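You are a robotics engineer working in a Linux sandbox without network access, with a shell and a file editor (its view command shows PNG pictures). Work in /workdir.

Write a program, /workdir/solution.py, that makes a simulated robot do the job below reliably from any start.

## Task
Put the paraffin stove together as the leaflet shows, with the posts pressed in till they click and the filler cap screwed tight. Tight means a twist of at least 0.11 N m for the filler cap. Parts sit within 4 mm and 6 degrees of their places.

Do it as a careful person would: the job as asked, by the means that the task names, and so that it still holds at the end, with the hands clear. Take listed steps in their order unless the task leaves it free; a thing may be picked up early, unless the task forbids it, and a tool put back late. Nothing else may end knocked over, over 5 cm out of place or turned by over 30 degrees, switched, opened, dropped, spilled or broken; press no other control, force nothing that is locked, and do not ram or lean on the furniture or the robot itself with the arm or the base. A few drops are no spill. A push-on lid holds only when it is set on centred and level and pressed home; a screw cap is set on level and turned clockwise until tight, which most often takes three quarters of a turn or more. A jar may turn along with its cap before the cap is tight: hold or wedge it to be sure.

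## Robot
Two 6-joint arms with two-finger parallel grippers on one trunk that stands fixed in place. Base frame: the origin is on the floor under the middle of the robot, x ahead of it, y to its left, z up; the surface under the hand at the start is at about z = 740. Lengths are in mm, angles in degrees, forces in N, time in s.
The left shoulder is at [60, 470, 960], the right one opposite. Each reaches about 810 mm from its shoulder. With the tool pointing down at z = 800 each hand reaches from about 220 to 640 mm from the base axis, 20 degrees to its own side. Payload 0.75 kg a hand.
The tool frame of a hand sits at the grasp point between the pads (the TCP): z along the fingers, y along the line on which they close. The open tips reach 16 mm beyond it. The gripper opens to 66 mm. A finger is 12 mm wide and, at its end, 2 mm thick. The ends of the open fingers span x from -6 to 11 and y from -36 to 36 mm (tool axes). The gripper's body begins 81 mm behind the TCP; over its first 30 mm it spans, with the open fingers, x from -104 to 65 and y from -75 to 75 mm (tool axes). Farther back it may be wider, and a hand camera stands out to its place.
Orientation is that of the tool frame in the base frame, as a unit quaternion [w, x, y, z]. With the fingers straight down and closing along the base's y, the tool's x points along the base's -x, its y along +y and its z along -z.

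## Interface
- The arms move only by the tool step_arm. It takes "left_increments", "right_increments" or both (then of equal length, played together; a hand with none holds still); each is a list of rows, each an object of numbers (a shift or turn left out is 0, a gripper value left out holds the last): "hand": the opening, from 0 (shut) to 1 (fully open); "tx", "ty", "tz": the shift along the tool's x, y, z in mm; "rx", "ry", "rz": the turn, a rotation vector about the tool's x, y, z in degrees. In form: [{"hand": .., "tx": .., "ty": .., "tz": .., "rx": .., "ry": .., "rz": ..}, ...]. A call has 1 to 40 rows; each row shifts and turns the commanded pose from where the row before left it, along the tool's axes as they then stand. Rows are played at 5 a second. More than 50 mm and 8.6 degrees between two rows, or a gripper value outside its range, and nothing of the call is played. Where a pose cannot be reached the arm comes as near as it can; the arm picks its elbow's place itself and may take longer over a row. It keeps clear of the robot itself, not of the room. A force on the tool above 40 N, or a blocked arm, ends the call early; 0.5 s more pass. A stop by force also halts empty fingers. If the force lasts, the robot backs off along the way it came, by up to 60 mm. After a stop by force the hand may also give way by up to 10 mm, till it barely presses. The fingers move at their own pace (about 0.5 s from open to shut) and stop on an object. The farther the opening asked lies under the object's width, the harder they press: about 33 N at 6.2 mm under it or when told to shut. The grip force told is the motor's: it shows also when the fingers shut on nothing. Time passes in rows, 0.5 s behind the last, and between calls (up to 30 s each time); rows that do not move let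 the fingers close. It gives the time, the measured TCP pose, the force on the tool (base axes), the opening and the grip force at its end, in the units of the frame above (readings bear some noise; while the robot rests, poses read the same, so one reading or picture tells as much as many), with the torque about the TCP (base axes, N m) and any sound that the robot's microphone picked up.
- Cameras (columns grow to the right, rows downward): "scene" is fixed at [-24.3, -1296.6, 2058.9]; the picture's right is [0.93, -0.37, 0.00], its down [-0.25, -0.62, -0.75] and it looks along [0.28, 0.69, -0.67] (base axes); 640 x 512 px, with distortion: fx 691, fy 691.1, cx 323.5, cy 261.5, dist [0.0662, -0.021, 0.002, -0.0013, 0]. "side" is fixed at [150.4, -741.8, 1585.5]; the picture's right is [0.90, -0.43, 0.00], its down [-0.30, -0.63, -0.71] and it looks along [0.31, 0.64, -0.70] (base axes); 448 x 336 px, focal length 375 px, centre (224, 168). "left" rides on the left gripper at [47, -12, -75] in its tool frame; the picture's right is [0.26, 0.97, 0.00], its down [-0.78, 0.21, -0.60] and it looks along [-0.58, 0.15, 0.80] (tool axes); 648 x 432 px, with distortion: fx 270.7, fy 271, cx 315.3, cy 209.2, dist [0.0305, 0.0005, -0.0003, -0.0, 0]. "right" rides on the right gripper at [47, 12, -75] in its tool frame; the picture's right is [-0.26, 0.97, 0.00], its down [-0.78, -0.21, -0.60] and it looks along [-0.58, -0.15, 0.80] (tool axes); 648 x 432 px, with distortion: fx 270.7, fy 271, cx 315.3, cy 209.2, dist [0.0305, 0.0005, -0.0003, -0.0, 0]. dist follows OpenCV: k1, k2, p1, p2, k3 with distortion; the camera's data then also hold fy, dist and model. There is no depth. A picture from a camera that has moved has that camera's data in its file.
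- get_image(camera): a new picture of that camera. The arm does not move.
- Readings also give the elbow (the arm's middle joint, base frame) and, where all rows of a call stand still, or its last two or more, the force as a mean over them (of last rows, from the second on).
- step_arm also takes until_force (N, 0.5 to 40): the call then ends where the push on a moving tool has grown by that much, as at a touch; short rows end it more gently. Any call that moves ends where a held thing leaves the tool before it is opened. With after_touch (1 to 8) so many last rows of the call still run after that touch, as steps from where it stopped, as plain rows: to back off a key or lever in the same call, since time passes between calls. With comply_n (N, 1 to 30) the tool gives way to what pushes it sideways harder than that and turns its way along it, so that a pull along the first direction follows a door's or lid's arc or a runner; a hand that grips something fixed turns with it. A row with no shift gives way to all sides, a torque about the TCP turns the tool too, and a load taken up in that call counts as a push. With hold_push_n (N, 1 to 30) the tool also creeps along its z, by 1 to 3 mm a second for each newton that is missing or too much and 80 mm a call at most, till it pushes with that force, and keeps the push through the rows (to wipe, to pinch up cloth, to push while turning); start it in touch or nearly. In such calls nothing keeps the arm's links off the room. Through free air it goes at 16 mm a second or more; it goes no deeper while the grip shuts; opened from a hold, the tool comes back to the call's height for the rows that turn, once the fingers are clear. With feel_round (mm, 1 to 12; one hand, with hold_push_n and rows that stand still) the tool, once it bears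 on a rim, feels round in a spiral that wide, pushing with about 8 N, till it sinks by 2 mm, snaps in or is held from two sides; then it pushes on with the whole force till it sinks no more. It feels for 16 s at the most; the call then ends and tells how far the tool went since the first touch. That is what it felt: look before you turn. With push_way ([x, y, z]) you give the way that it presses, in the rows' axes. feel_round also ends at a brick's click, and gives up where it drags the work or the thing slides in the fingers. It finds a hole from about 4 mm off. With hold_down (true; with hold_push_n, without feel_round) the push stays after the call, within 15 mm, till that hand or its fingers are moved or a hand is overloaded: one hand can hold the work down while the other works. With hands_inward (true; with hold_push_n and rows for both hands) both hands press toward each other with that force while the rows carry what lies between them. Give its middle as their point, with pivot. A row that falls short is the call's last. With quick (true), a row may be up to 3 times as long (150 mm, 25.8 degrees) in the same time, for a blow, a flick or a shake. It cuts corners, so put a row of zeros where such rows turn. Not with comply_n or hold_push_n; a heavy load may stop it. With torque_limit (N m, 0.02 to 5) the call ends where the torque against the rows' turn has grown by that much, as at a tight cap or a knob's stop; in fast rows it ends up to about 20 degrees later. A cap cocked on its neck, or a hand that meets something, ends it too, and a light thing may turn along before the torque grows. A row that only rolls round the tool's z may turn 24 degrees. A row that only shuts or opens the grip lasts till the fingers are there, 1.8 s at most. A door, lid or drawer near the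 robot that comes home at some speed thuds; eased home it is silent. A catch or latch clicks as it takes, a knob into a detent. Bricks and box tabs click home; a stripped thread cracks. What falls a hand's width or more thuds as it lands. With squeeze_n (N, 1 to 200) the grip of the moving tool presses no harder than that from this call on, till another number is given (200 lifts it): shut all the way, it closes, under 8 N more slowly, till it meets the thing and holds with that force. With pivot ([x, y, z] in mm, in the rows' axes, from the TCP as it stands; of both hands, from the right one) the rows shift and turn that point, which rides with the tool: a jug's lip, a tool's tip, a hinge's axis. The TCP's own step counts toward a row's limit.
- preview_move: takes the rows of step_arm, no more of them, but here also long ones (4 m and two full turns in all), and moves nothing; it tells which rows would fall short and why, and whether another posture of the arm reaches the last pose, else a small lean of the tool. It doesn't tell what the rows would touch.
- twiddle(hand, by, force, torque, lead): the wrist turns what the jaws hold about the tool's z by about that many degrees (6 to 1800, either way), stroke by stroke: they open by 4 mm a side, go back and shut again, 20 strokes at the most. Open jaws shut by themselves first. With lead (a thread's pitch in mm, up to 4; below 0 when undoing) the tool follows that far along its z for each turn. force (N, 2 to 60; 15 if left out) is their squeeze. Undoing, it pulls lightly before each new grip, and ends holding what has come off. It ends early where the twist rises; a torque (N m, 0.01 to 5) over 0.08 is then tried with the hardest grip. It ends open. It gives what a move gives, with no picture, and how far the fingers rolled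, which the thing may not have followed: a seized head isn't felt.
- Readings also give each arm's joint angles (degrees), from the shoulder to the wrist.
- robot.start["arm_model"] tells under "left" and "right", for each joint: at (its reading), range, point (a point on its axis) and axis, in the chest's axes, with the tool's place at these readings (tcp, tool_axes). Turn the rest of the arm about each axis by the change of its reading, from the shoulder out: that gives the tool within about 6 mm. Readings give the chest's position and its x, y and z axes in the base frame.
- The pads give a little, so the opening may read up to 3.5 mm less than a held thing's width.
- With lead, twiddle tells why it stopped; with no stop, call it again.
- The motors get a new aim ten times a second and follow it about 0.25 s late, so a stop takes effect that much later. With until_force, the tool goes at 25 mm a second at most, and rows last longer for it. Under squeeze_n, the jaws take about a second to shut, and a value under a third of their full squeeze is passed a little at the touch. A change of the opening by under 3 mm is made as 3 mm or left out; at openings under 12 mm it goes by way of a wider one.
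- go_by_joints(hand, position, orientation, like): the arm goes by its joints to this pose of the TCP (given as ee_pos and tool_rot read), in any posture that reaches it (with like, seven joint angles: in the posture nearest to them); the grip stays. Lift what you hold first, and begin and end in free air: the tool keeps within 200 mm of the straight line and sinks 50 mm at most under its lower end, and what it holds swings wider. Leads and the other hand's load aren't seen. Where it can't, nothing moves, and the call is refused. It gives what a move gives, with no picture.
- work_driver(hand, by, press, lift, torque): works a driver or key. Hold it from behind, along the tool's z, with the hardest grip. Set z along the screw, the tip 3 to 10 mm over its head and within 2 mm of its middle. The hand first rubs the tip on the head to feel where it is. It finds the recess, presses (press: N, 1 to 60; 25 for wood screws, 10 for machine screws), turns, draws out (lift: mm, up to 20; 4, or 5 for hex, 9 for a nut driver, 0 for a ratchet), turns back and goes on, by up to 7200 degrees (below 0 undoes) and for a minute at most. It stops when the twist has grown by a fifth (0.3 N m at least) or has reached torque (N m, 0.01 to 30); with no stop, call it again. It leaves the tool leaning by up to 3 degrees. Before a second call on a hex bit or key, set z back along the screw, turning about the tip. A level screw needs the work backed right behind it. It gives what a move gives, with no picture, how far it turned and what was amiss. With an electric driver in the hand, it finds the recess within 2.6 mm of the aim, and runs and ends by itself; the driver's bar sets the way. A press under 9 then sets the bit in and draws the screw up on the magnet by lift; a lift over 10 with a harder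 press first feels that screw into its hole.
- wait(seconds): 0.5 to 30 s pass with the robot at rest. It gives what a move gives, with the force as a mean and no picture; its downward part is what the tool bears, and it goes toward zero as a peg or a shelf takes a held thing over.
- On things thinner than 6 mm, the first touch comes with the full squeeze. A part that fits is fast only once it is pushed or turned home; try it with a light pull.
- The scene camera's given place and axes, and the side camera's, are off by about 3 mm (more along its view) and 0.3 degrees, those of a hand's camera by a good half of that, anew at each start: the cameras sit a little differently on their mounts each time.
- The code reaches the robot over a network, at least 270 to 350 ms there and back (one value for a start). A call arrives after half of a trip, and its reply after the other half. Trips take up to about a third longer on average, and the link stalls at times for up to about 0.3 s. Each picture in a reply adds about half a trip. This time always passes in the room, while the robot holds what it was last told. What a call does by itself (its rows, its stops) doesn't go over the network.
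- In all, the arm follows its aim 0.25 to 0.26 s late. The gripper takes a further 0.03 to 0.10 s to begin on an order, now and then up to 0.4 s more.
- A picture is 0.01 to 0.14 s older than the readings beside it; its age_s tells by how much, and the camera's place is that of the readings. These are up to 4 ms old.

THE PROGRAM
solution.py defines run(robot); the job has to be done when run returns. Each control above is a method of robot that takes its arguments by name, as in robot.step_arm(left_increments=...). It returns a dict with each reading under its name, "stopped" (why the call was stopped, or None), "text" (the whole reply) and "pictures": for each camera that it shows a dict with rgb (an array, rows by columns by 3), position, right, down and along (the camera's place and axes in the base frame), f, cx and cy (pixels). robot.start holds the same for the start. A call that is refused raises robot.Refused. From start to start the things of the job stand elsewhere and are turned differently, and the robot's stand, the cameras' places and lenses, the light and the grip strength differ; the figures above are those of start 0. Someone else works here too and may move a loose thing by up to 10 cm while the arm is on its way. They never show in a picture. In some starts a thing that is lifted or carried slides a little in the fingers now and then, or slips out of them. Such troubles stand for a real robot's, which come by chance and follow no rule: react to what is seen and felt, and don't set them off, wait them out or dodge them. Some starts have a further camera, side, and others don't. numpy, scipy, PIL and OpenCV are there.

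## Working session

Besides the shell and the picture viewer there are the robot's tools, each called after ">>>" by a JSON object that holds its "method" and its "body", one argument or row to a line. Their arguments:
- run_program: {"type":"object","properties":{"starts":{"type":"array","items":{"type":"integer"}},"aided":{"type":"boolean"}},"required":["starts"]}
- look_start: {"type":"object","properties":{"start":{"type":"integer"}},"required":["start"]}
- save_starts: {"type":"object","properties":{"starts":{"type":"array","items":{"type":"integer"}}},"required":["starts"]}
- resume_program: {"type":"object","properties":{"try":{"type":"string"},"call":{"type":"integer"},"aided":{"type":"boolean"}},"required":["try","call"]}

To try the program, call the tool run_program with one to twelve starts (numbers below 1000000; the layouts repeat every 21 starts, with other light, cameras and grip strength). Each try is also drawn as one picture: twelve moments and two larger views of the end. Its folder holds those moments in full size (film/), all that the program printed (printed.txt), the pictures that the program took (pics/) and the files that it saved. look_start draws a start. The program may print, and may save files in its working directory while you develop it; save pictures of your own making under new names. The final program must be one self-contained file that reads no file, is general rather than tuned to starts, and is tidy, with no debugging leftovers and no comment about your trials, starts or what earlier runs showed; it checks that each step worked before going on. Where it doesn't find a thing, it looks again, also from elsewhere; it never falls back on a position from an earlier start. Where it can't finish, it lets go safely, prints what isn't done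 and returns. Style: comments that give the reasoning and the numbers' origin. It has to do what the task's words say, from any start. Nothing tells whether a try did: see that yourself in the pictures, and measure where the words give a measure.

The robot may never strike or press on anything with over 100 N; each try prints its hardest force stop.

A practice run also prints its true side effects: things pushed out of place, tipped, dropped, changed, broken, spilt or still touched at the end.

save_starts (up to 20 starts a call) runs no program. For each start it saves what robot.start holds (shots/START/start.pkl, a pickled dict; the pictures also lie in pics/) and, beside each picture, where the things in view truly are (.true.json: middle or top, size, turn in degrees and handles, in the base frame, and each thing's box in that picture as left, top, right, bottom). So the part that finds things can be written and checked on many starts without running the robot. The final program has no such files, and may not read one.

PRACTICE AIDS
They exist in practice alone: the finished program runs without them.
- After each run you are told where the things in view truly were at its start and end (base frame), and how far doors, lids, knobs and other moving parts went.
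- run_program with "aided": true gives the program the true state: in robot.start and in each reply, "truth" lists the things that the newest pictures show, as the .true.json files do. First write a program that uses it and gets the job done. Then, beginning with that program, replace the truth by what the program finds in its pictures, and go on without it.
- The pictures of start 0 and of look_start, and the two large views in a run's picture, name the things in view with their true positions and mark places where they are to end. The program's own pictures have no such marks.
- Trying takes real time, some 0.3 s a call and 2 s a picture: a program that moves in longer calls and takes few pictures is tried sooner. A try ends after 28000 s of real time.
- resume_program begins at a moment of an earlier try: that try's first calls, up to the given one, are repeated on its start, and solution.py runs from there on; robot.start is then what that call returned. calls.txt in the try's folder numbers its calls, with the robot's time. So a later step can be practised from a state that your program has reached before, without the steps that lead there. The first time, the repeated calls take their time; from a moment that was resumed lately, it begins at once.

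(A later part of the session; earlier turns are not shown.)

```bash
cd /workdir; cat src/c_belief.py src/d_arm.py
```

```text
# ---------------------------------------------------------------- what is known, and how well

class Belief:
    """One Gaussian over the errors of both arms and the poses of all things."""

    def __init__(self):
        self.x, self.cov = np.zeros(0), np.zeros((0, 0))

    def add(self, sigmas):
        index = len(self.x) + np.arange(len(sigmas))
        self.x, self.cov = np.r_[self.x, np.zeros(len(sigmas))], np.pad(self.cov, (0, len(sigmas)))
        self.fade(index, sigmas)
        return index

    def fade(self, index, sigmas, keep=0.0):
        """Forget these entries, wholly or all but a share, in favour of zero with that spread."""
        self.x[index] *= keep
        self.cov[index] *= keep
        self.cov[:, index] *= keep
        self.loosen(index, np.multiply(sigmas, np.sqrt(1 - keep ** 2)))

    def loosen(self, index, sigmas):
        self.cov[index, index] += np.square(sigmas)

    def linearise(self, pose_of, index):
        """A pose that depends on these entries, its derivatives, and its covariance."""
        pose = pose_of(self.x)
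        back, slopes = inv(pose), np.zeros((6, len(self.x)))
        for i in index:
            x = self.x.copy()
            x[i] += 1e-3
            step = back @ pose_of(x)
            slopes[:, i] = np.r_[step[:3, 3], np.degrees([step[2, 1], step[0, 2], step[1, 0]])] * 1e3
        return pose, slopes, slopes @ self.cov @ slopes.T

    def learn(self, slopes, prior, change, information):
        """Take in that a linearised pose was found changed by so much."""
        gain = self.cov @ slopes.T @ inv(prior)
        self.x += gain @ change
        self.cov -= gain @ (prior - inv(inv(prior) + information)) @ gain.T
        self.cov = (self.cov + self.cov.T) / 2


class Thing:
    """A body at parent * frame * (small unknown pose) * local; the parent is a thing or an arm.
    Its marks are things that sit on it, and tell its place where they hide it. Its origin is the seat
    that it was taken from."""

    def __init__(self, belief, name, shape=None, period=0):
        self.belief, self.name, self.shape, self.period = belief, name, shape, period
        self.index = belief.add(np.zeros(6))
        self.parent = self.frame = self.local = self.origin = None
        self.lost, self.clicked, self.marks = True, False, []

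    def put(self, parent, frame, sigmas, local=np.eye(4)):
        self.parent, self.frame, self.local, self.lost = parent, frame, local, False
        self.belief.fade(self.index, sigmas)

    def with_marks(self):
        """One shape for the thing and its marks."""
        lathes = [(material, apply(mark.frame, (*axis[:2], 0)), np.add(profile, (0, mark.frame[2, 3])))
                  for mark in self.marks for material, axis, profile in mark.shape.lathes]
        return Shape(self.shape.lathes + lathes, self.shape.boxes)

    def is_known(self):
        return not self.lost and (not isinstance(self.parent, Thing) or self.parent.is_known())

    def like_turns(self):
        return np.arange(0, 360, self.period or 10)

    def lies(self):
        return tilt(self.pose()) > 60

    def relative(self, x=None):
        return self.frame @ to_pose((self.belief.x if x is None else x)[self.index]) @ self.local

    def pose(self, x=None):
        return self.parent.pose(x) @ self.relative(x) if self.parent else self.relative(x)

    def depends(self):
        return set(self.index) | (self.parent.depends() if self.parent else set())


class Seat(NamedTuple):
    """A place for a part, which rides with the thing that it is on."""
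    parent: Thing
    frame: np.ndarray

    def pose(self):
        return self.parent.pose() @ self.frame
# ---------------------------------------------------------------- the arms

# Upper arm, forearm and hand, from robot.start["arm_model"]. Joint vectors here are: azimuth, upper
# arm from the vertical, elbow, forearm roll, wrist pitch, wrist roll.
LINKS = np.array([305.85, 300.0, 199.7])
OPEN = 66.0
# The joint readings are off by some degrees, the links and the shoulder by some millimetres.
ARM_SIGMAS = np.r_[[2.0] * 3, [3.0] * 3, [2.0] * 3, [1.5] * 3]
MOUNT_SIGMAS = np.r_[[1.5] * 3, [0.3] * 3]
# What these leave unexplained; it changes as the arm moves on.
SLACK_SIGMAS = np.r_[[0.7] * 3, [0.15] * 3]
# Degrees that each joint gives for a N m, measured by pressing.
COMPLIANCE = np.array([0, 0.17, 0.155, 1.5, 0.4, 1.5])


def joint_frames(q, links=LINKS):
    """The frames at shoulder, elbow, wrist and tool, from the shoulder's place."""
    shoulder = turn('z', q[0]) @ turn('y', q[1])
    elbow = shoulder @ shift(z=links[0]) @ turn('y', q[2])
    wrist = elbow @ shift(z=links[1]) @ turn('z', q[3]) @ turn('y', q[4])
    return shoulder, elbow, wrist, wrist @ turn('z', q[5]) @ shift(z=links[2])


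def joints_for(tool, links=LINKS):
    upper, fore, hand = links
    wrist = apply(tool, (0, 0, -hand))
    span = min(norm(wrist), upper + fore - 1e-3)
    slant = np.degrees(np.arctan2(norm(wrist[:2]), wrist[2]))
    first = slant - np.degrees(np.arccos((upper ** 2 + span ** 2 - fore ** 2) / (2 * upper * span)))
    second = slant + np.degrees(np.arccos((fore ** 2 + span ** 2 - upper ** 2) / (2 * fore * span)))
    rest = (turn('z', bearing(wrist)) @ turn('y', second)).T @ tool
    return np.r_[bearing(wrist), first, second - first, Rotation.from_matrix(rest[:3, :3]).as_euler('ZYZ', degrees=True)]


def lattice(low, high, step):
    axes = [np.linspace(a, b, 2 + int((b - a) / step)) for a, b in zip(low, high)]
    return np.stack(np.meshgrid(*axes), -1).reshape(-1, 3)


def finger_points(opening):
    """Measured in pictures: a finger widens from 12 to 48 mm and thickens from 3 to 24 mm."""
    x, y, z = lattice((-1, 0, -55), (1, 1, 16.5), 7).T
    x, y, z = np.r_[x, 0 * x], np.r_[y, y], np.r_[z, z]
    half = np.c_[x * np.interp(z, (-55, 16.5), (24, 6)), opening / 2 + y * np.interp(z, (-55, -10, 16.5), (24, 12.5, 3)), z]
    return np.vstack([half, half * (1, -1, 1)])


def body_points(side):
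    """The fingers' rail, the camera, the motor and the wrist."""
    return np.vstack([lattice((-24, -75, -100), (24, 75, -70), 16),
                      lattice((36, -12.7 * side - 13, -95), (65, -12.7 * side + 13, -66), 11),
                      lattice((-104, -28, -135), (-30, 28, -95), 20), lattice((-32, -32, -240), (32, 32, -100), 33)])


def camera_mount(side):
    """The hand camera's pose in the tool frame: it looks at a point 10 mm behind the TCP."""
    place = np.array([47.3, -12.7 * side, -75.0])
    along = ((0, 0, -10) - place) / norm((0, 0, -10) - place)
    right = np.array([along[1], -along[0], 0]) / norm(along[:2])
    mount = shift(*place)
    mount[:3, :3] = np.c_[right, np.cross(along, right), along]
    return mount


class Arm:
    """Moves one hand to true poses, by making up for the reading's errors and the joints' friction."""

    def __init__(self, robot, belief, name):
        self.robot, self.belief, self.name = robot, belief, name
        self.side = 1 if name == 'left' else -1
        self.base = shift(*np.add(robot.start['chest position'], (60, 470 * self.side, 0)))
        self.mount, self.body = camera_mount(self.side), body_points(self.side)
        self.held, self.part, self.least_opening = None, None, 0.0
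        self.pair, self.tree = (), (None, None)
        self.errors, self.mount_errors = belief.add(ARM_SIGMAS), belief.add(MOUNT_SIGMAS)
        self.slack = belief.add(SLACK_SIGMAS)
        self.reading_bias, self.pictures = np.zeros(6), 0
        self.drag, self.way = np.zeros((2, 6)), np.zeros(6)
        self.q, self.heard = None, ''
        self.read(robot.start)
        self.command, self.anchored = self.q, False

    # -- where it is

    def read(self, reply):
        w, x, y, z = reply[self.name + '_tool_rot']
        self.reading = shift(*reply[self.name + '_ee_pos'])
        self.reading[:3, :3] = Rotation.from_quat([x, y, z, w]).as_matrix()
        self.opening, self.posture = reply[self.name + '_opening'], reply[self.name + '_joint angles']
        self.heard += str(reply.get('heard') or '') + ' '
        self.force = np.array(reply[self.name + '_ft_force'])
        self.torque = np.array(reply[self.name + '_wrist_torque'])
        q = joints_for(inv(self.base) @ self.reading @ to_pose(self.reading_bias))
        if self.q is not None:
            # Some 60 degrees of joint motion make the slack a new one.
            self.belief.fade(self.slack, SLACK_SIGMAS, np.exp(-norm(q - self.q) / 60))
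        self.q = q

    def read_camera(self, camera):
        """A picture's camera pose is the finer reading; the other one is trimmed to agree with it."""
        tool = camera @ inv(self.mount)
        self.pictures += 1
        self.reading_bias += (to_six(inv(self.reading) @ tool) - self.reading_bias) / min(self.pictures, 15)
        self.q = joints_for(inv(self.base) @ tool)

    def pose(self, x=None, q=None):
        x = self.belief.x if x is None else x
        errors = x[self.errors]
        tool = joint_frames((self.q if q is None else q) + errors[:6], LINKS + errors[6:9])[-1]
        return self.base @ shift(*errors[9:]) @ tool @ to_pose(x[self.slack])

    def has_clicked(self):
        """Whether a push fit has snapped home, and not popped out since."""
        return max(self.heard.rfind('snap'), self.heard.rfind('click')) > self.heard.rfind('pop')

    def depends(self):
        return set(self.errors) | set(self.slack)

    def solve(self, pose):
        """The joint readings at which the tool truly has this pose."""
        errors = self.belief.x[self.errors]
        tool = inv(self.base @ shift(*errors[9:])) @ pose @ inv(to_pose(self.belief.x[self.slack]))
        return joints_for(tool, LINKS + errors[6:9]) - errors[:6]

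    def can_reach(self, pose, bend=22):
        """The elbow has to stay bent and the wrist too, or friction cannot be made up for."""
        q = self.solve(pose)
        return q[1] < 76 and q[2] > bend and abs(q[3]) < 100 and 10 < q[4] < 120 and abs(q[5]) < 160

    def outside(self):
        """A search tree of points on the hand and along the forearm."""
        if self.tree[0] is not self.q:
            _, elbow, wrist, _ = (self.base @ frame for frame in joint_frames(self.q))
            forearm = apply(elbow, lattice((-35, -35, 0), (35, 35, LINKS[1]), 40))
            hand = apply(self.pose(), np.vstack([self.body, finger_points(self.opening)]))
            self.tree = self.q, cKDTree(np.vstack([forearm, hand]))
        return self.tree[1]

    def heading(self, place):
        return bearing(np.subtract(place[:2], self.base[:2, 3]))

    # -- moving

    def lag(self, q, way):
        """How far the joints rest from their command after moving this way (-1, 0 or 1 each): sag
        and friction, both growing with the levers (m) of the arm's weight; fitted to free moves."""
        shoulder, elbow, wrist, tool = joint_frames(q)
        at_elbow, at_wrist, at_tool = (frame[:3, 3] @ polar(1e-3, q[0]) for frame in (elbow, wrist, tool))
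        hand = np.cross(tool[:3, 3] - wrist[:3, 3], (0, 0, -1e-3))
        upper = 0.35 * at_elbow + 0.5 * at_wrist + 0.15 * at_tool
        sag = np.array([0, 0.05 + 3.36 * upper, 1.57 * (0.7 * at_wrist + 0.3 * at_tool - at_elbow),
                        4.6 * hand @ elbow[:3, 2], 1.1 * hand @ wrist[:3, 1], 0])
        friction = np.array([0.11, 0.47 + 1.78 * upper, 0.4, 0.12, 0.2, 0.19])
        return sag - way * friction + self.drag[0] + way * self.drag[1]

    def call(self, control, **arguments):
        try:
            reply = control(**arguments)
        except self.robot.Refused as refusal:
            self.anchored = False
            raise Trouble(f'a move of the {self.name} arm was refused: {refusal}')
        self.read(reply)
        if reply['stopped'] or (self.held and self.opening < self.least_opening):
            # Both arms now hold where they are, by commands that can only be guessed.
            for arm in self.pair:
                arm.read(reply)
                arm.command, arm.way, arm.anchored = arm.q - arm.lag(arm.q, 0), np.zeros(6), False
            raise Trouble(reply['stopped'] or f'the {self.held.name} slipped out')

    def jump(self, pose):
        """Go by the joints. As this command is absolute, the rows after it start from a known pose."""
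        q = self.solve(pose)
        command = q - self.lag(q, 0)
        aim = self.base @ joint_frames(command)[-1]
        x, y, z, w = Rotation.from_matrix(aim[:3, :3]).as_quat()
        self.command, self.way, self.anchored = command, np.zeros(6), True
        self.call(self.robot.go_by_joints, hand=self.name, position=list(aim[:3, 3]), orientation=[w, x, y, z], like=self.posture)

    def send(self, commands, widths=(), **options):
        """Play commanded joint vectors, one a row, with the openings (mm) of the first rows."""
        rows, before = [], joint_frames(self.command)[-1]
        for q, width in zip(commands, list(widths) + [None] * len(commands)):
            after = joint_frames(q)[-1]
            step = to_six(inv(before) @ after)
            count = int(np.ceil(max(norm(step[:3]) / 48, norm(step[3:]) / 8.4, 1e-9)))
            stations = [before @ to_pose(step * k / count) for k in range(count + 1)]
            for a, b in zip(stations, stations[1:]):
                rows.append(dict(zip(('tx', 'ty', 'tz', 'rx', 'ry', 'rz'), map(float, to_six(inv(a) @ b)))))
                if width is not None:
                    rows[-1]['hand'] = float(np.clip(width / OPEN, 0, 1))
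            before = after
        for first in range(0, len(rows), 40):
            self.call(self.robot.step_arm, **{self.name + '_increments': rows[first:first + 40]}, **options)
        self.command = commands[-1]

    def follow(self, path, width=None):
        """Lead the joints along a path. Each command runs ahead by the friction; the last one takes
        that lead back, since a joint creeps on as long as it is left under tension."""
        commands, before, way = [], self.q, np.zeros(6)
        pace = np.clip(np.abs(np.subtract(path, self.q)).max(0) / 0.05, 0, 1)
        for q in path:
            way = np.where(np.abs(q - before) > 1e-4, np.sign(q - before) * pace, way)
            commands.append(q - self.lag(q, way))
            before = q
        commands += [commands[-1]] * 2 + [path[-1] - self.lag(path[-1], 0)]
        self.way = np.zeros(6)
        self.send(commands, [width])
        miss = np.clip(self.q - path[-1], -0.8, 0.8)
        self.drag += 0.15 * miss, 0.08 * miss * way

    def route(self, poses, speed):
        """Joint vectors through these poses at up to so many mm a row, in arcs about the shoulder,
        easing in at the start and out at the end."""
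        def unroll(pose):
            heading = self.heading(pose[:3, 3])
            return heading, turn('z', -heading) @ inv(self.base) @ pose

        stops = [unroll(pose) for pose in [self.pose()] + list(poses)]
        legs = [(b[0] - a[0], to_six(inv(a[1]) @ b[1])) for a, b in zip(stops, stops[1:])]
        # A degree counts as 10 mm at the shoulder and as 5 mm at the tool.
        marks = np.cumsum([0] + [max(np.hypot(10 * swing, norm(step[:3])), 5 * norm(step[3:]), 1e-6) for swing, step in legs])
        count = int(np.ceil(1.5 * marks[-1] / speed))
        share = np.arange(1, count + 1) / count
        path = []
        for mark in marks[-1] * share ** 2 * (3 - 2 * share):
            leg = min(np.searchsorted(marks, mark), len(legs)) - 1
            part = (mark - marks[leg]) / (marks[leg + 1] - marks[leg])
            (heading, start), (swing, step) = stops[leg], legs[leg]
            path.append(self.solve(self.base @ turn('z', heading + part * swing) @ start @ to_pose(part * step)))
        return path

    def move(self, *poses, speed=36, width=None):
        self.follow(self.route(poses, speed), width)

    def settle(self, pose, within):
        """If the last move missed its pose, aim again, past it by a share of the misses."""
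        aim = pose
        for _ in range(3):
            miss = self.pose()[:3, 3] - pose[:3, 3]
            log('miss', miss, self.q - self.solve(aim), self.drag[:, 1:3].ravel())
            if norm(miss) < within:
                return
            aim = shift(*-miss / 2) @ aim
            self.move(aim)

    def sideways(self, point, aside):
        """The change of azimuth and wrist that moves a point of the hand or its load aside."""
        pose = self.pose()
        wrist = apply(pose, (0, 0, -LINKS[2]))
        frame = shift(*wrist) @ turn('z', self.heading(wrist))
        out, across = np.dot(aside, frame[:2, :2])
        change = self.solve(frame @ turn('y', -np.degrees(out / (wrist[2] - point[2]))) @ inv(frame) @ pose) - self.q
        change[0] += np.degrees(across / norm(point[:2] - self.base[:2, 3]))
        return change

    def sink(self, down, sideways=0):
        """Carry the command on downward by so much. Joints that keep their direction keep their
        friction and follow closely. So shoulder and elbow only sink, and any way aside is left to
        the azimuth and the wrist, which turn back easily."""
        rate = self.solve(shift(z=-1) @ self.pose()) - self.q
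        change = down * rate + sideways
        way = np.where(np.abs(change) > (0.025, 9, 9, 0.08, 0.08, 0.1), np.sign(change), self.way)
        way[1:3] = np.clip(rate[1:3] / 0.015, -1, 1)
        start = self.command + self.lag(self.q, self.way) - self.lag(self.q, way)
        self.way, rows = way, 2 + int(down / 5)
        self.send([start + change * k / rows for k in range(1, rows + 1)])

    def press(self, force, point, sideways=0):
        """Bear harder by so many newtons on a point. To sink on would tip the hand over, so each joint
        is given just the lead that makes its share of a plumb force."""
        local = apply(inv(self.pose()), point)
        levers = [(apply(self.pose(q=self.q + step), local)[2] - point[2]) / np.radians(1000) for step in np.eye(6)]
        change = -force * np.multiply(levers, COMPLIANCE) + sideways
        self.send([self.command + change / 2, self.command + change])

    def relax(self, width=None):
        """Take all tension out of the joints, and only then move the fingers."""
        self.way = np.zeros(6)
        self.send([self.q - self.lag(self.q, 0)] * 2, [None, width])

    def grip(self, width, **options):
        self.send([self.command], [width], **options)
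```

```bash
cd /workdir; cat src/e_vision.py
```

```text
# ---------------------------------------------------------------- seeing

# Each material's looks, taken from pictures of it: mean and spread of log brightness, of log
# red/green and of log green/blue, all against the table in the same picture.
LOOKS = {
    TABLE: ((-0.15, 0, 0), (0.28, 0.03, 0.04)),
    GREEN: ((-0.65, -0.55, 0.08), (0.4, 0.19, 0.08)),
    BLACK: ((-1.1, -0.05, -0.13), (0.27, 0.05, 0.08)),
    BRASS: ((-0.45, 0.12, 0.52), (0.35, 0.07, 0.17)),
    RED: ((-0.65, 0.88, -0.09), (0.35, 0.24, 0.11)),
    WHITE: ((0.14, -0.06, -0.13), (0.2, 0.03, 0.045)),
    WOOD: ((-0.7, 0.25, 0.08), (0.25, 0.05, 0.05)),
    SHINY: ((-0.8, 0, 0.1), (0.42, 0.25, 0.3)),
    RIM: ((0.0, -0.1, -0.15), (0.28, 0.05, 0.08)),
    MESH: ((-0.5, -0.02, -0.01), (0.28, 0.07, 0.06)),
}
# A finger (x, distance from its pad, z in the tool frame) and the gripper's body with the camera.
FINGER = np.array([(-3, 0, 16.5), (8.5, 0, 16.5), (8.5, 3, 16.5), (-3, 3, 16.5),
                   (-30, 0, -55), (24, 0, -55), (24, 34, -55), (-30, 34, -55)])
CARRIER = np.array([(x, y, z) for x in (-30, 24) for y in (14, 52) for z in (-36, -70)])
BODY = np.array([(x, y, z) for x in (-104, 75) for y in (-75, 75) for z in (-55, -200)])


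def sample(image, pixels):
    pixels = np.asarray(pixels, np.float32)
    return cv2.remap(image, pixels.reshape(len(pixels), -1, 2), None, cv2.INTER_LINEAR,
                     borderMode=cv2.BORDER_REPLICATE).reshape(pixels.shape[:-1] + image.shape[2:])


def camera_pose(picture):
    pose = shift(*picture['position'])
    pose[:3, :3] = Rotation.from_matrix(np.c_[picture['right'], picture['down'], picture['along']]).as_matrix()
    return pose


class View:
    """A hand camera's picture, with what is needed to compare shapes with it."""

    def __init__(self, picture, arm, other):
        self.arm, self.q = arm, arm.q
        self.focal = np.array([picture['f'], picture.get('fy', picture['f'])])
        self.centre = np.array([picture['cx'], picture['cy']])
        self.distortion = np.array(picture.get('dist', np.zeros(5)), float)
        self.image = cv2.GaussianBlur(picture['rgb'].astype(np.float32), (0, 0), 0.5)
        self.free = np.zeros(self.image.shape[:2], np.float32)
        self.free[2:-2, 2:-2] = 1
        for hand in (arm, other):
            for side in (-1, 1):
                for corners in (FINGER, CARRIER):
                    self.hide(hand.pose(), (corners + (0, hand.opening / 2, 0)) * (1, side, 1))
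        self.hide(other.pose(), BODY)
        self.free = cv2.erode(self.free, np.ones((5, 5)))

        red, green, blue = cv2.split(np.log(self.image + 10))
        light = (red + green + blue) / 3
        self.colour = np.dstack([light, red - green, green - blue])
        # The tan table is the yardstick for exposure and colour cast.
        tan = (np.abs(red - green - 0.15) < 0.15) & (np.abs(green - blue - 0.27) < 0.17) & (light > 4.4) & (self.free > 0)
        table = np.median(self.colour[tan], axis=0) if tan.sum() > 500 else (5.1, 0.15, 0.27)
        self.colour -= np.float32(table)
        self.maps = {}

    def hide(self, pose, corners):
        """Blank out a convex body."""
        corners = apply(inv(self.pose()) @ pose, corners)
        points = (corners[:, None, None] + (corners[:, None] - corners[:, None, None])
                  * np.linspace(0, 1, 12)[:, None]).reshape(-1, 3)
        points = points[points[:, 2] > 0.35 * norm(points, axis=1)]
        if len(points):
            cv2.fillConvexPoly(self.free, cv2.convexHull(np.int32(self.project(points).round())), 0)

    def pose(self, x=None):
        x = self.arm.belief.x if x is None else x
        return self.arm.pose(x, self.q) @ self.arm.mount @ to_pose(x[self.arm.mount_errors])

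    def project(self, points):
        flat = points[..., :2] / np.maximum(points[..., 2:], 1)
        x, y = flat[..., 0], flat[..., 1]
        k1, k2, p1, p2, k3 = self.distortion
        r = np.minimum(x * x + y * y, 3)
        grow = 1 + r * (k1 + r * (k2 + r * k3))
        return np.stack([x * grow + 2 * p1 * x * y + p2 * (r + 2 * x * x),
                         y * grow + 2 * p2 * x * y + p1 * (r + 2 * y * y)], -1) * self.focal + self.centre

    def likeness(self, material):
        """For each pixel, from 0 to 1, how well it could show this material."""
        if material not in self.maps:
            mean, spread = np.float32(LOOKS[material])
            off = np.square((self.colour - mean) / spread).sum(2)
            self.maps[material] = 1 / (1 + np.square(off / 7))
        return self.maps[material]

    def distinct(self, material):
        """Where this material shows and the table does not. Perforated steel mirrors the table, and
        is told from it by its holes: brightness that changes in every direction."""
        if material not in (MESH, RIM):
            return self.likeness(material) * (1 - self.likeness(TABLE)) * self.free
        down, right = np.gradient(self.colour[..., 0])
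        a, b, c = (cv2.GaussianBlur(part, (0, 0), 2.5) for part in (right * right, down * down, right * down))
        grain = np.sqrt(np.maximum((a + b) / 2 - np.hypot((a - b) / 2, c), 0))
        return np.clip((grain - 0.01) / 0.02, 0, 1) * self.likeness(MESH) * self.free


class Edges:
    """The edge points that a shape shows at a pose in the camera's frame, among other things."""

    def __init__(self, view, shape, pose, others=(), step=3.0, masked=True):
        eye = inv(pose)[:3, 3]
        points, tangents = shape.outline(eye, step * norm(eye - shape.middle) / view.focal[0])
        seen = apply(pose, points)
        pixels = view.project(seen)
        keep = ((sample(view.free, pixels) > 0.99) | (not masked)) & (seen[:, 2] > 20)
        self.share = keep.mean()
        points, seen, pixels, tangents = points[keep], seen[keep], pixels[keep], tangents[keep] @ pose[:3, :3].T
        distance = norm(seen, axis=1)
        across = np.cross(seen, tangents)
        across /= norm(across, axis=1)[:, None] + 1e-9
        # One ray a little to either side tells what the edge parts, and whether it is hidden.
        rays = np.vstack([seen / distance[:, None] + side * 0.6 / view.focal[0] * across for side in (-1, 1)])
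        depth, material = shape.cast(eye, rays @ pose[:3, :3])
        own = np.isfinite(depth)
        for other, other_pose in others:
            other_depth, other_material = other.cast(inv(other_pose)[:3, 3], rays @ other_pose[:3, :3])
            nearer = other_depth < depth
            depth[nearer], material[nearer], own[nearer] = other_depth[nearer], other_material[nearer], False
        behind = np.minimum(depth.reshape(2, -1) - distance, 99)
        material, own = material.reshape(2, -1), own.reshape(2, -1)
        # A ray that grazes a round side enters it well before the outline's own point.
        graze = np.where(behind.max(0) > 4, 2 + np.sqrt(shape.radius * distance / view.focal[0] * 1.5), 3)
        keep = ((behind.min(0) > -graze) & ((np.abs(behind) < graze) & own).any(0)
                & ((material[0] != material[1]) | (behind.max(0) > 6)))
        along = view.project(seen + 0.1 * tangents) - pixels
        normals = np.c_[-along[:, 1], along[:, 0]] / (norm(along, axis=1)[:, None] + 1e-9)
        normals *= np.sign(((view.project(seen + across) - pixels) * normals).sum(1))[:, None]
        # The nearer side comes first, and normals point away from it.
        flip = np.where(material[0] != material[1], np.where(np.abs(behind[0] - behind[1]) > 4, behind[1] < behind[0],
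                                                             material[1] < material[0]), behind[1] < behind[0])
        self.points, self.pixels = points[keep], pixels[keep]
        self.normals = np.where(flip[:, None], -normals, normals)[keep]
        self.material = np.where(flip, material[::-1], material)[:, keep]
        self.own = np.where(flip, own[::-1], own)[:, keep]

    def slopes(self, view, pose):
        """How many pixels each point moves along its normal for a small change of the pose."""
        moved = [view.project(apply(pose @ to_pose(1e-2 * unit), self.points)) for unit in np.eye(6)]
        return (((np.array(moved) - self.pixels) * self.normals).sum(2) * 1e2).T

    def candidates(self, view, reach):
        """The six likeliest edges along each normal: how far off they lie, and their worth (0 to 1)."""
        steps = np.arange(-reach - 2, reach + 2.1, 0.5)
        line = self.pixels[:, None] + steps[:, None] * self.normals[:, None]
        beside = 1.2 * self.normals[:, None, ::-1] * (1, -1)
        colour = sum(sample(view.image, line + k * beside) for k in (-1, 0, 1)) / 3
        jump = norm(colour[:, 5:-1] - colour[:, 1:-5], axis=2)
        before, here, after = jump[:, :-2], jump[:, 1:-1], jump[:, 2:]
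        contrast = here / (colour[:, 4:-4].mean(2) + 40)
        worth = contrast ** 2 / (contrast ** 2 + 0.12 ** 2) * (here > before) * (here >= after)
        for side, sign in enumerate((-1, 1)):
            for material in np.unique(self.material[side]):
                rows = self.material[side] == material
                # Colours bleed across an edge, so they are read both near it and farther off.
                like = np.maximum(*(sample(view.likeness(material), line[rows, 4:-4] + sign * away * self.normals[rows, None])
                                    for away in (1.5, 3)))
                # What lies behind a body is less certain than the body itself.
                worth[rows] *= np.where(self.own[side, rows, None], 0.1 + 0.9 * like, 0.5 + 0.5 * like)
        worth *= sample(view.free, line[:, 4:-4]) > 0.5
        offsets = steps[4:-4] + 0.25 * np.clip((before - after) / np.minimum(before - 2 * here + after, -1e-6), -1, 1)
        best = np.argsort(-worth * (1 - 0.3 * np.abs(offsets) / reach), axis=1)[:, :6]
        return np.take_along_axis(offsets, best, 1), np.take_along_axis(worth, best, 1)


def match(view, shape, pose, prior, others, guess=None):
    """Fit a shape's edges to the picture, near a pose with this covariance. Gives a score from 0 to 1,
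    the number of edge points, the change of the pose and the information that the edges hold on it."""
    random = np.random.default_rng(0)
    change = np.zeros(6) if guess is None else guess
    stiffness, score, information = inv(prior), 0.0, np.zeros((6, 6))
    for again in range(4):
        now = pose @ to_pose(change)
        edges = Edges(view, shape, now, others)
        if len(edges.points) < 12:
            return 0.0, 0, change, np.zeros((6, 6))
        # Steps are taken in the frame of the pose as it now stands; this turns them into changes.
        into = np.array([to_six(to_pose(change) @ to_pose(1e-2 * unit)) - change for unit in np.eye(6)]).T * 1e2
        slopes = edges.slopes(view, now) @ inv(into)
        # Search widely by drawing poses, but no farther than the edges' slopes hold (about 7 pixels).
        cov = inv(stiffness + slopes.T @ slopes / len(slopes) / (7.0, 3.0, 1.5, 1.5)[again] ** 2)
        spread = np.sqrt(np.einsum('ij,jk,ik->i', slopes, cov, slopes))
        offsets, worth = edges.candidates(view, int(np.clip(3 * np.percentile(spread, 90), 4, 24)))
        step, few = np.zeros(6), slice(None, None, 1 + len(slopes) // 250)
        while True:
            width = np.sqrt(np.trace(slopes @ cov @ slopes.T) / len(slopes))
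            if width < 0.7:
                break
            draws = np.vstack([step, step + random.standard_normal((500, 6)) @ np.linalg.cholesky(cov).T])
            miss = np.float32(draws @ slopes[few].T)[:, :, None] - np.float32(offsets[few])
            fit = (np.float32(worth[few]) / (1 + np.square(miss / np.float32(0.6 + 0.4 * width)))).max(2).mean(1)
            merit = 100 * fit - 0.5 * (((change + draws) @ stiffness) * (change + draws)).sum(1)
            best = draws[np.argsort(-merit)[:20]]
            step, cov = best[:5].mean(0), 0.5 * np.cov(best.T) + 0.2 * cov
        # Least squares on the nearest edges. Blur makes each kind of edge lie a little off; that
        # offset is fitted along and left out again.
        kinds = np.unique(edges.material[0] * 16 + edges.material[1], return_inverse=True)[1]
        full = np.c_[slopes, np.eye(kinds.max() + 1)[kinds]]
        step = np.r_[step, np.zeros(kinds.max() + 1)]
        held = np.eye(len(step)) / 0.35 ** 2
        held[:6, :6] = stiffness
        for width in (1.2, 0.9, 0.7, 0.6, 0.6):
            miss = offsets - (full @ step)[:, None]
            weights = worth / (1 + (miss / width) ** 2) ** 2
            pick = np.arange(len(full)), weights.argmax(1)
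            # Neighbouring points err alike, so that many count for no more than 100 of 0.5 pixels each.
            weight = weights[pick] * min(1, 100 / len(full)) / 0.5 ** 2
            normal = full.T * weight @ full + held
            step += np.linalg.solve(normal, full.T @ (weight * miss[pick]) - held @ (step + np.pad(change, (0, len(step) - 6))))
        change = change + step[:6]
        # In a busy patch edges are met anywhere, so what is met 3 pixels aside is taken off.
        on, before, behind = ((worth / (1 + (offsets - (full @ step)[:, None] + aside) ** 2)).max(1).mean() for aside in (0, -3, 3))
        score = on - (before + behind) / 2
        information = inv(inv(normal)[:6, :6]) - stiffness
        if np.sqrt(np.mean((slopes @ step[:6]) ** 2)) < 0.8:
            break
    return score, len(full), change, information


def best_turn(view, shape, pose, angles):
    """The pose turned about its own axis to where the most edges meet."""
    def merit(angle):
        edges = Edges(view, shape, pose @ turn('z', angle))
        if not len(edges.points):
            return 0
        offsets, worth = edges.candidates(view, 3)
        return ((worth / (1 + (offsets / 1.5) ** 2)).max(1) - 0.2).sum()

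    return pose @ turn('z', max(angles, key=merit))


def search(view, shape, floor, reach, rest):
    """Likely places, best first, of a shape that rests so on a plane (in the camera's frame), within
    reach of its origin. This goes by colour alone: the body's just inside its edges, not so outside."""
    maps = np.zeros((len(LOOKS),) + view.free.shape, np.float32)
    # Bright steel takes on any colour, so it is only used for rods, which have little else.
    materials = {piece[0] for piece in shape.lathes + shape.boxes} - (set() if shape.is_rod else {SHINY})
    for material in materials:
        maps[material] = cv2.GaussianBlur(view.distinct(material), (0, 0), 1.5)
    anything = maps.max(0) > 0.5
    height, width = view.free.shape
    cell = 70.0
    fine = np.linspace(-0.45, 0.45, 10) * cell
    moves = np.array([(a, b, 0) for a in fine for b in fine])
    cells = np.arange(-round(reach / cell), round(reach / cell) + 1) * cell
    # A rod's ends differ; a lying tube and a block look the same after half a turn.
    yaws = range(0, 360, 6) if shape.is_rod and tilt(rest) else range(0, 180, 12) if tilt(rest) or shape.boxes else (0,)
    found = []
    for x, y in ((x, y) for x in cells for y in cells if np.hypot(x, y) < reach + cell / 2):
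        here = floor @ shift(x, y)
        middle = apply(here @ rest, shape.middle)
        size = view.focal[0] * (shape.bound + cell / 2) / max(middle[2], 1)
        (left, top), (right, bottom) = np.int32([view.project(middle) - size, view.project(middle) + size]).clip(0)
        if middle[2] < 60 or norm(middle) > 600 or anything[top:bottom, left:right].sum() < 60:
            continue
        for yaw in yaws:
            pose = here @ turn('z', yaw) @ rest
            edges = Edges(view, shape, pose, step=9, masked=False)
            telling = (edges.material[0] != edges.material[1]) & np.isin(edges.material[0], list(materials)) & (edges.material[1] != MESH)
            if telling.sum() < 6:
                continue
            pixels = view.project(apply(pose, edges.points[telling]) + (moves @ floor[:3, :3].T)[:, None])
            like = []
            for side in (-2.5, 5):
                u, v = np.int32(pixels + side * edges.normals[telling] + 0.5).transpose(2, 0, 1)
                u, v = u.clip(0, width - 1), v.clip(0, height - 1)
                like.append(maps[edges.material[0, telling], v, u])
            shown = view.free[v, u]
            merit = ((like[0] - like[1]) * shown).sum(1) / (shown.sum(1) + 0.3 * telling.sum() + 1)
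            found.append((merit.max(), here @ shift(*moves[merit.argmax()]) @ turn('z', yaw)))
    return sorted(found, key=lambda entry: -entry[0])
```

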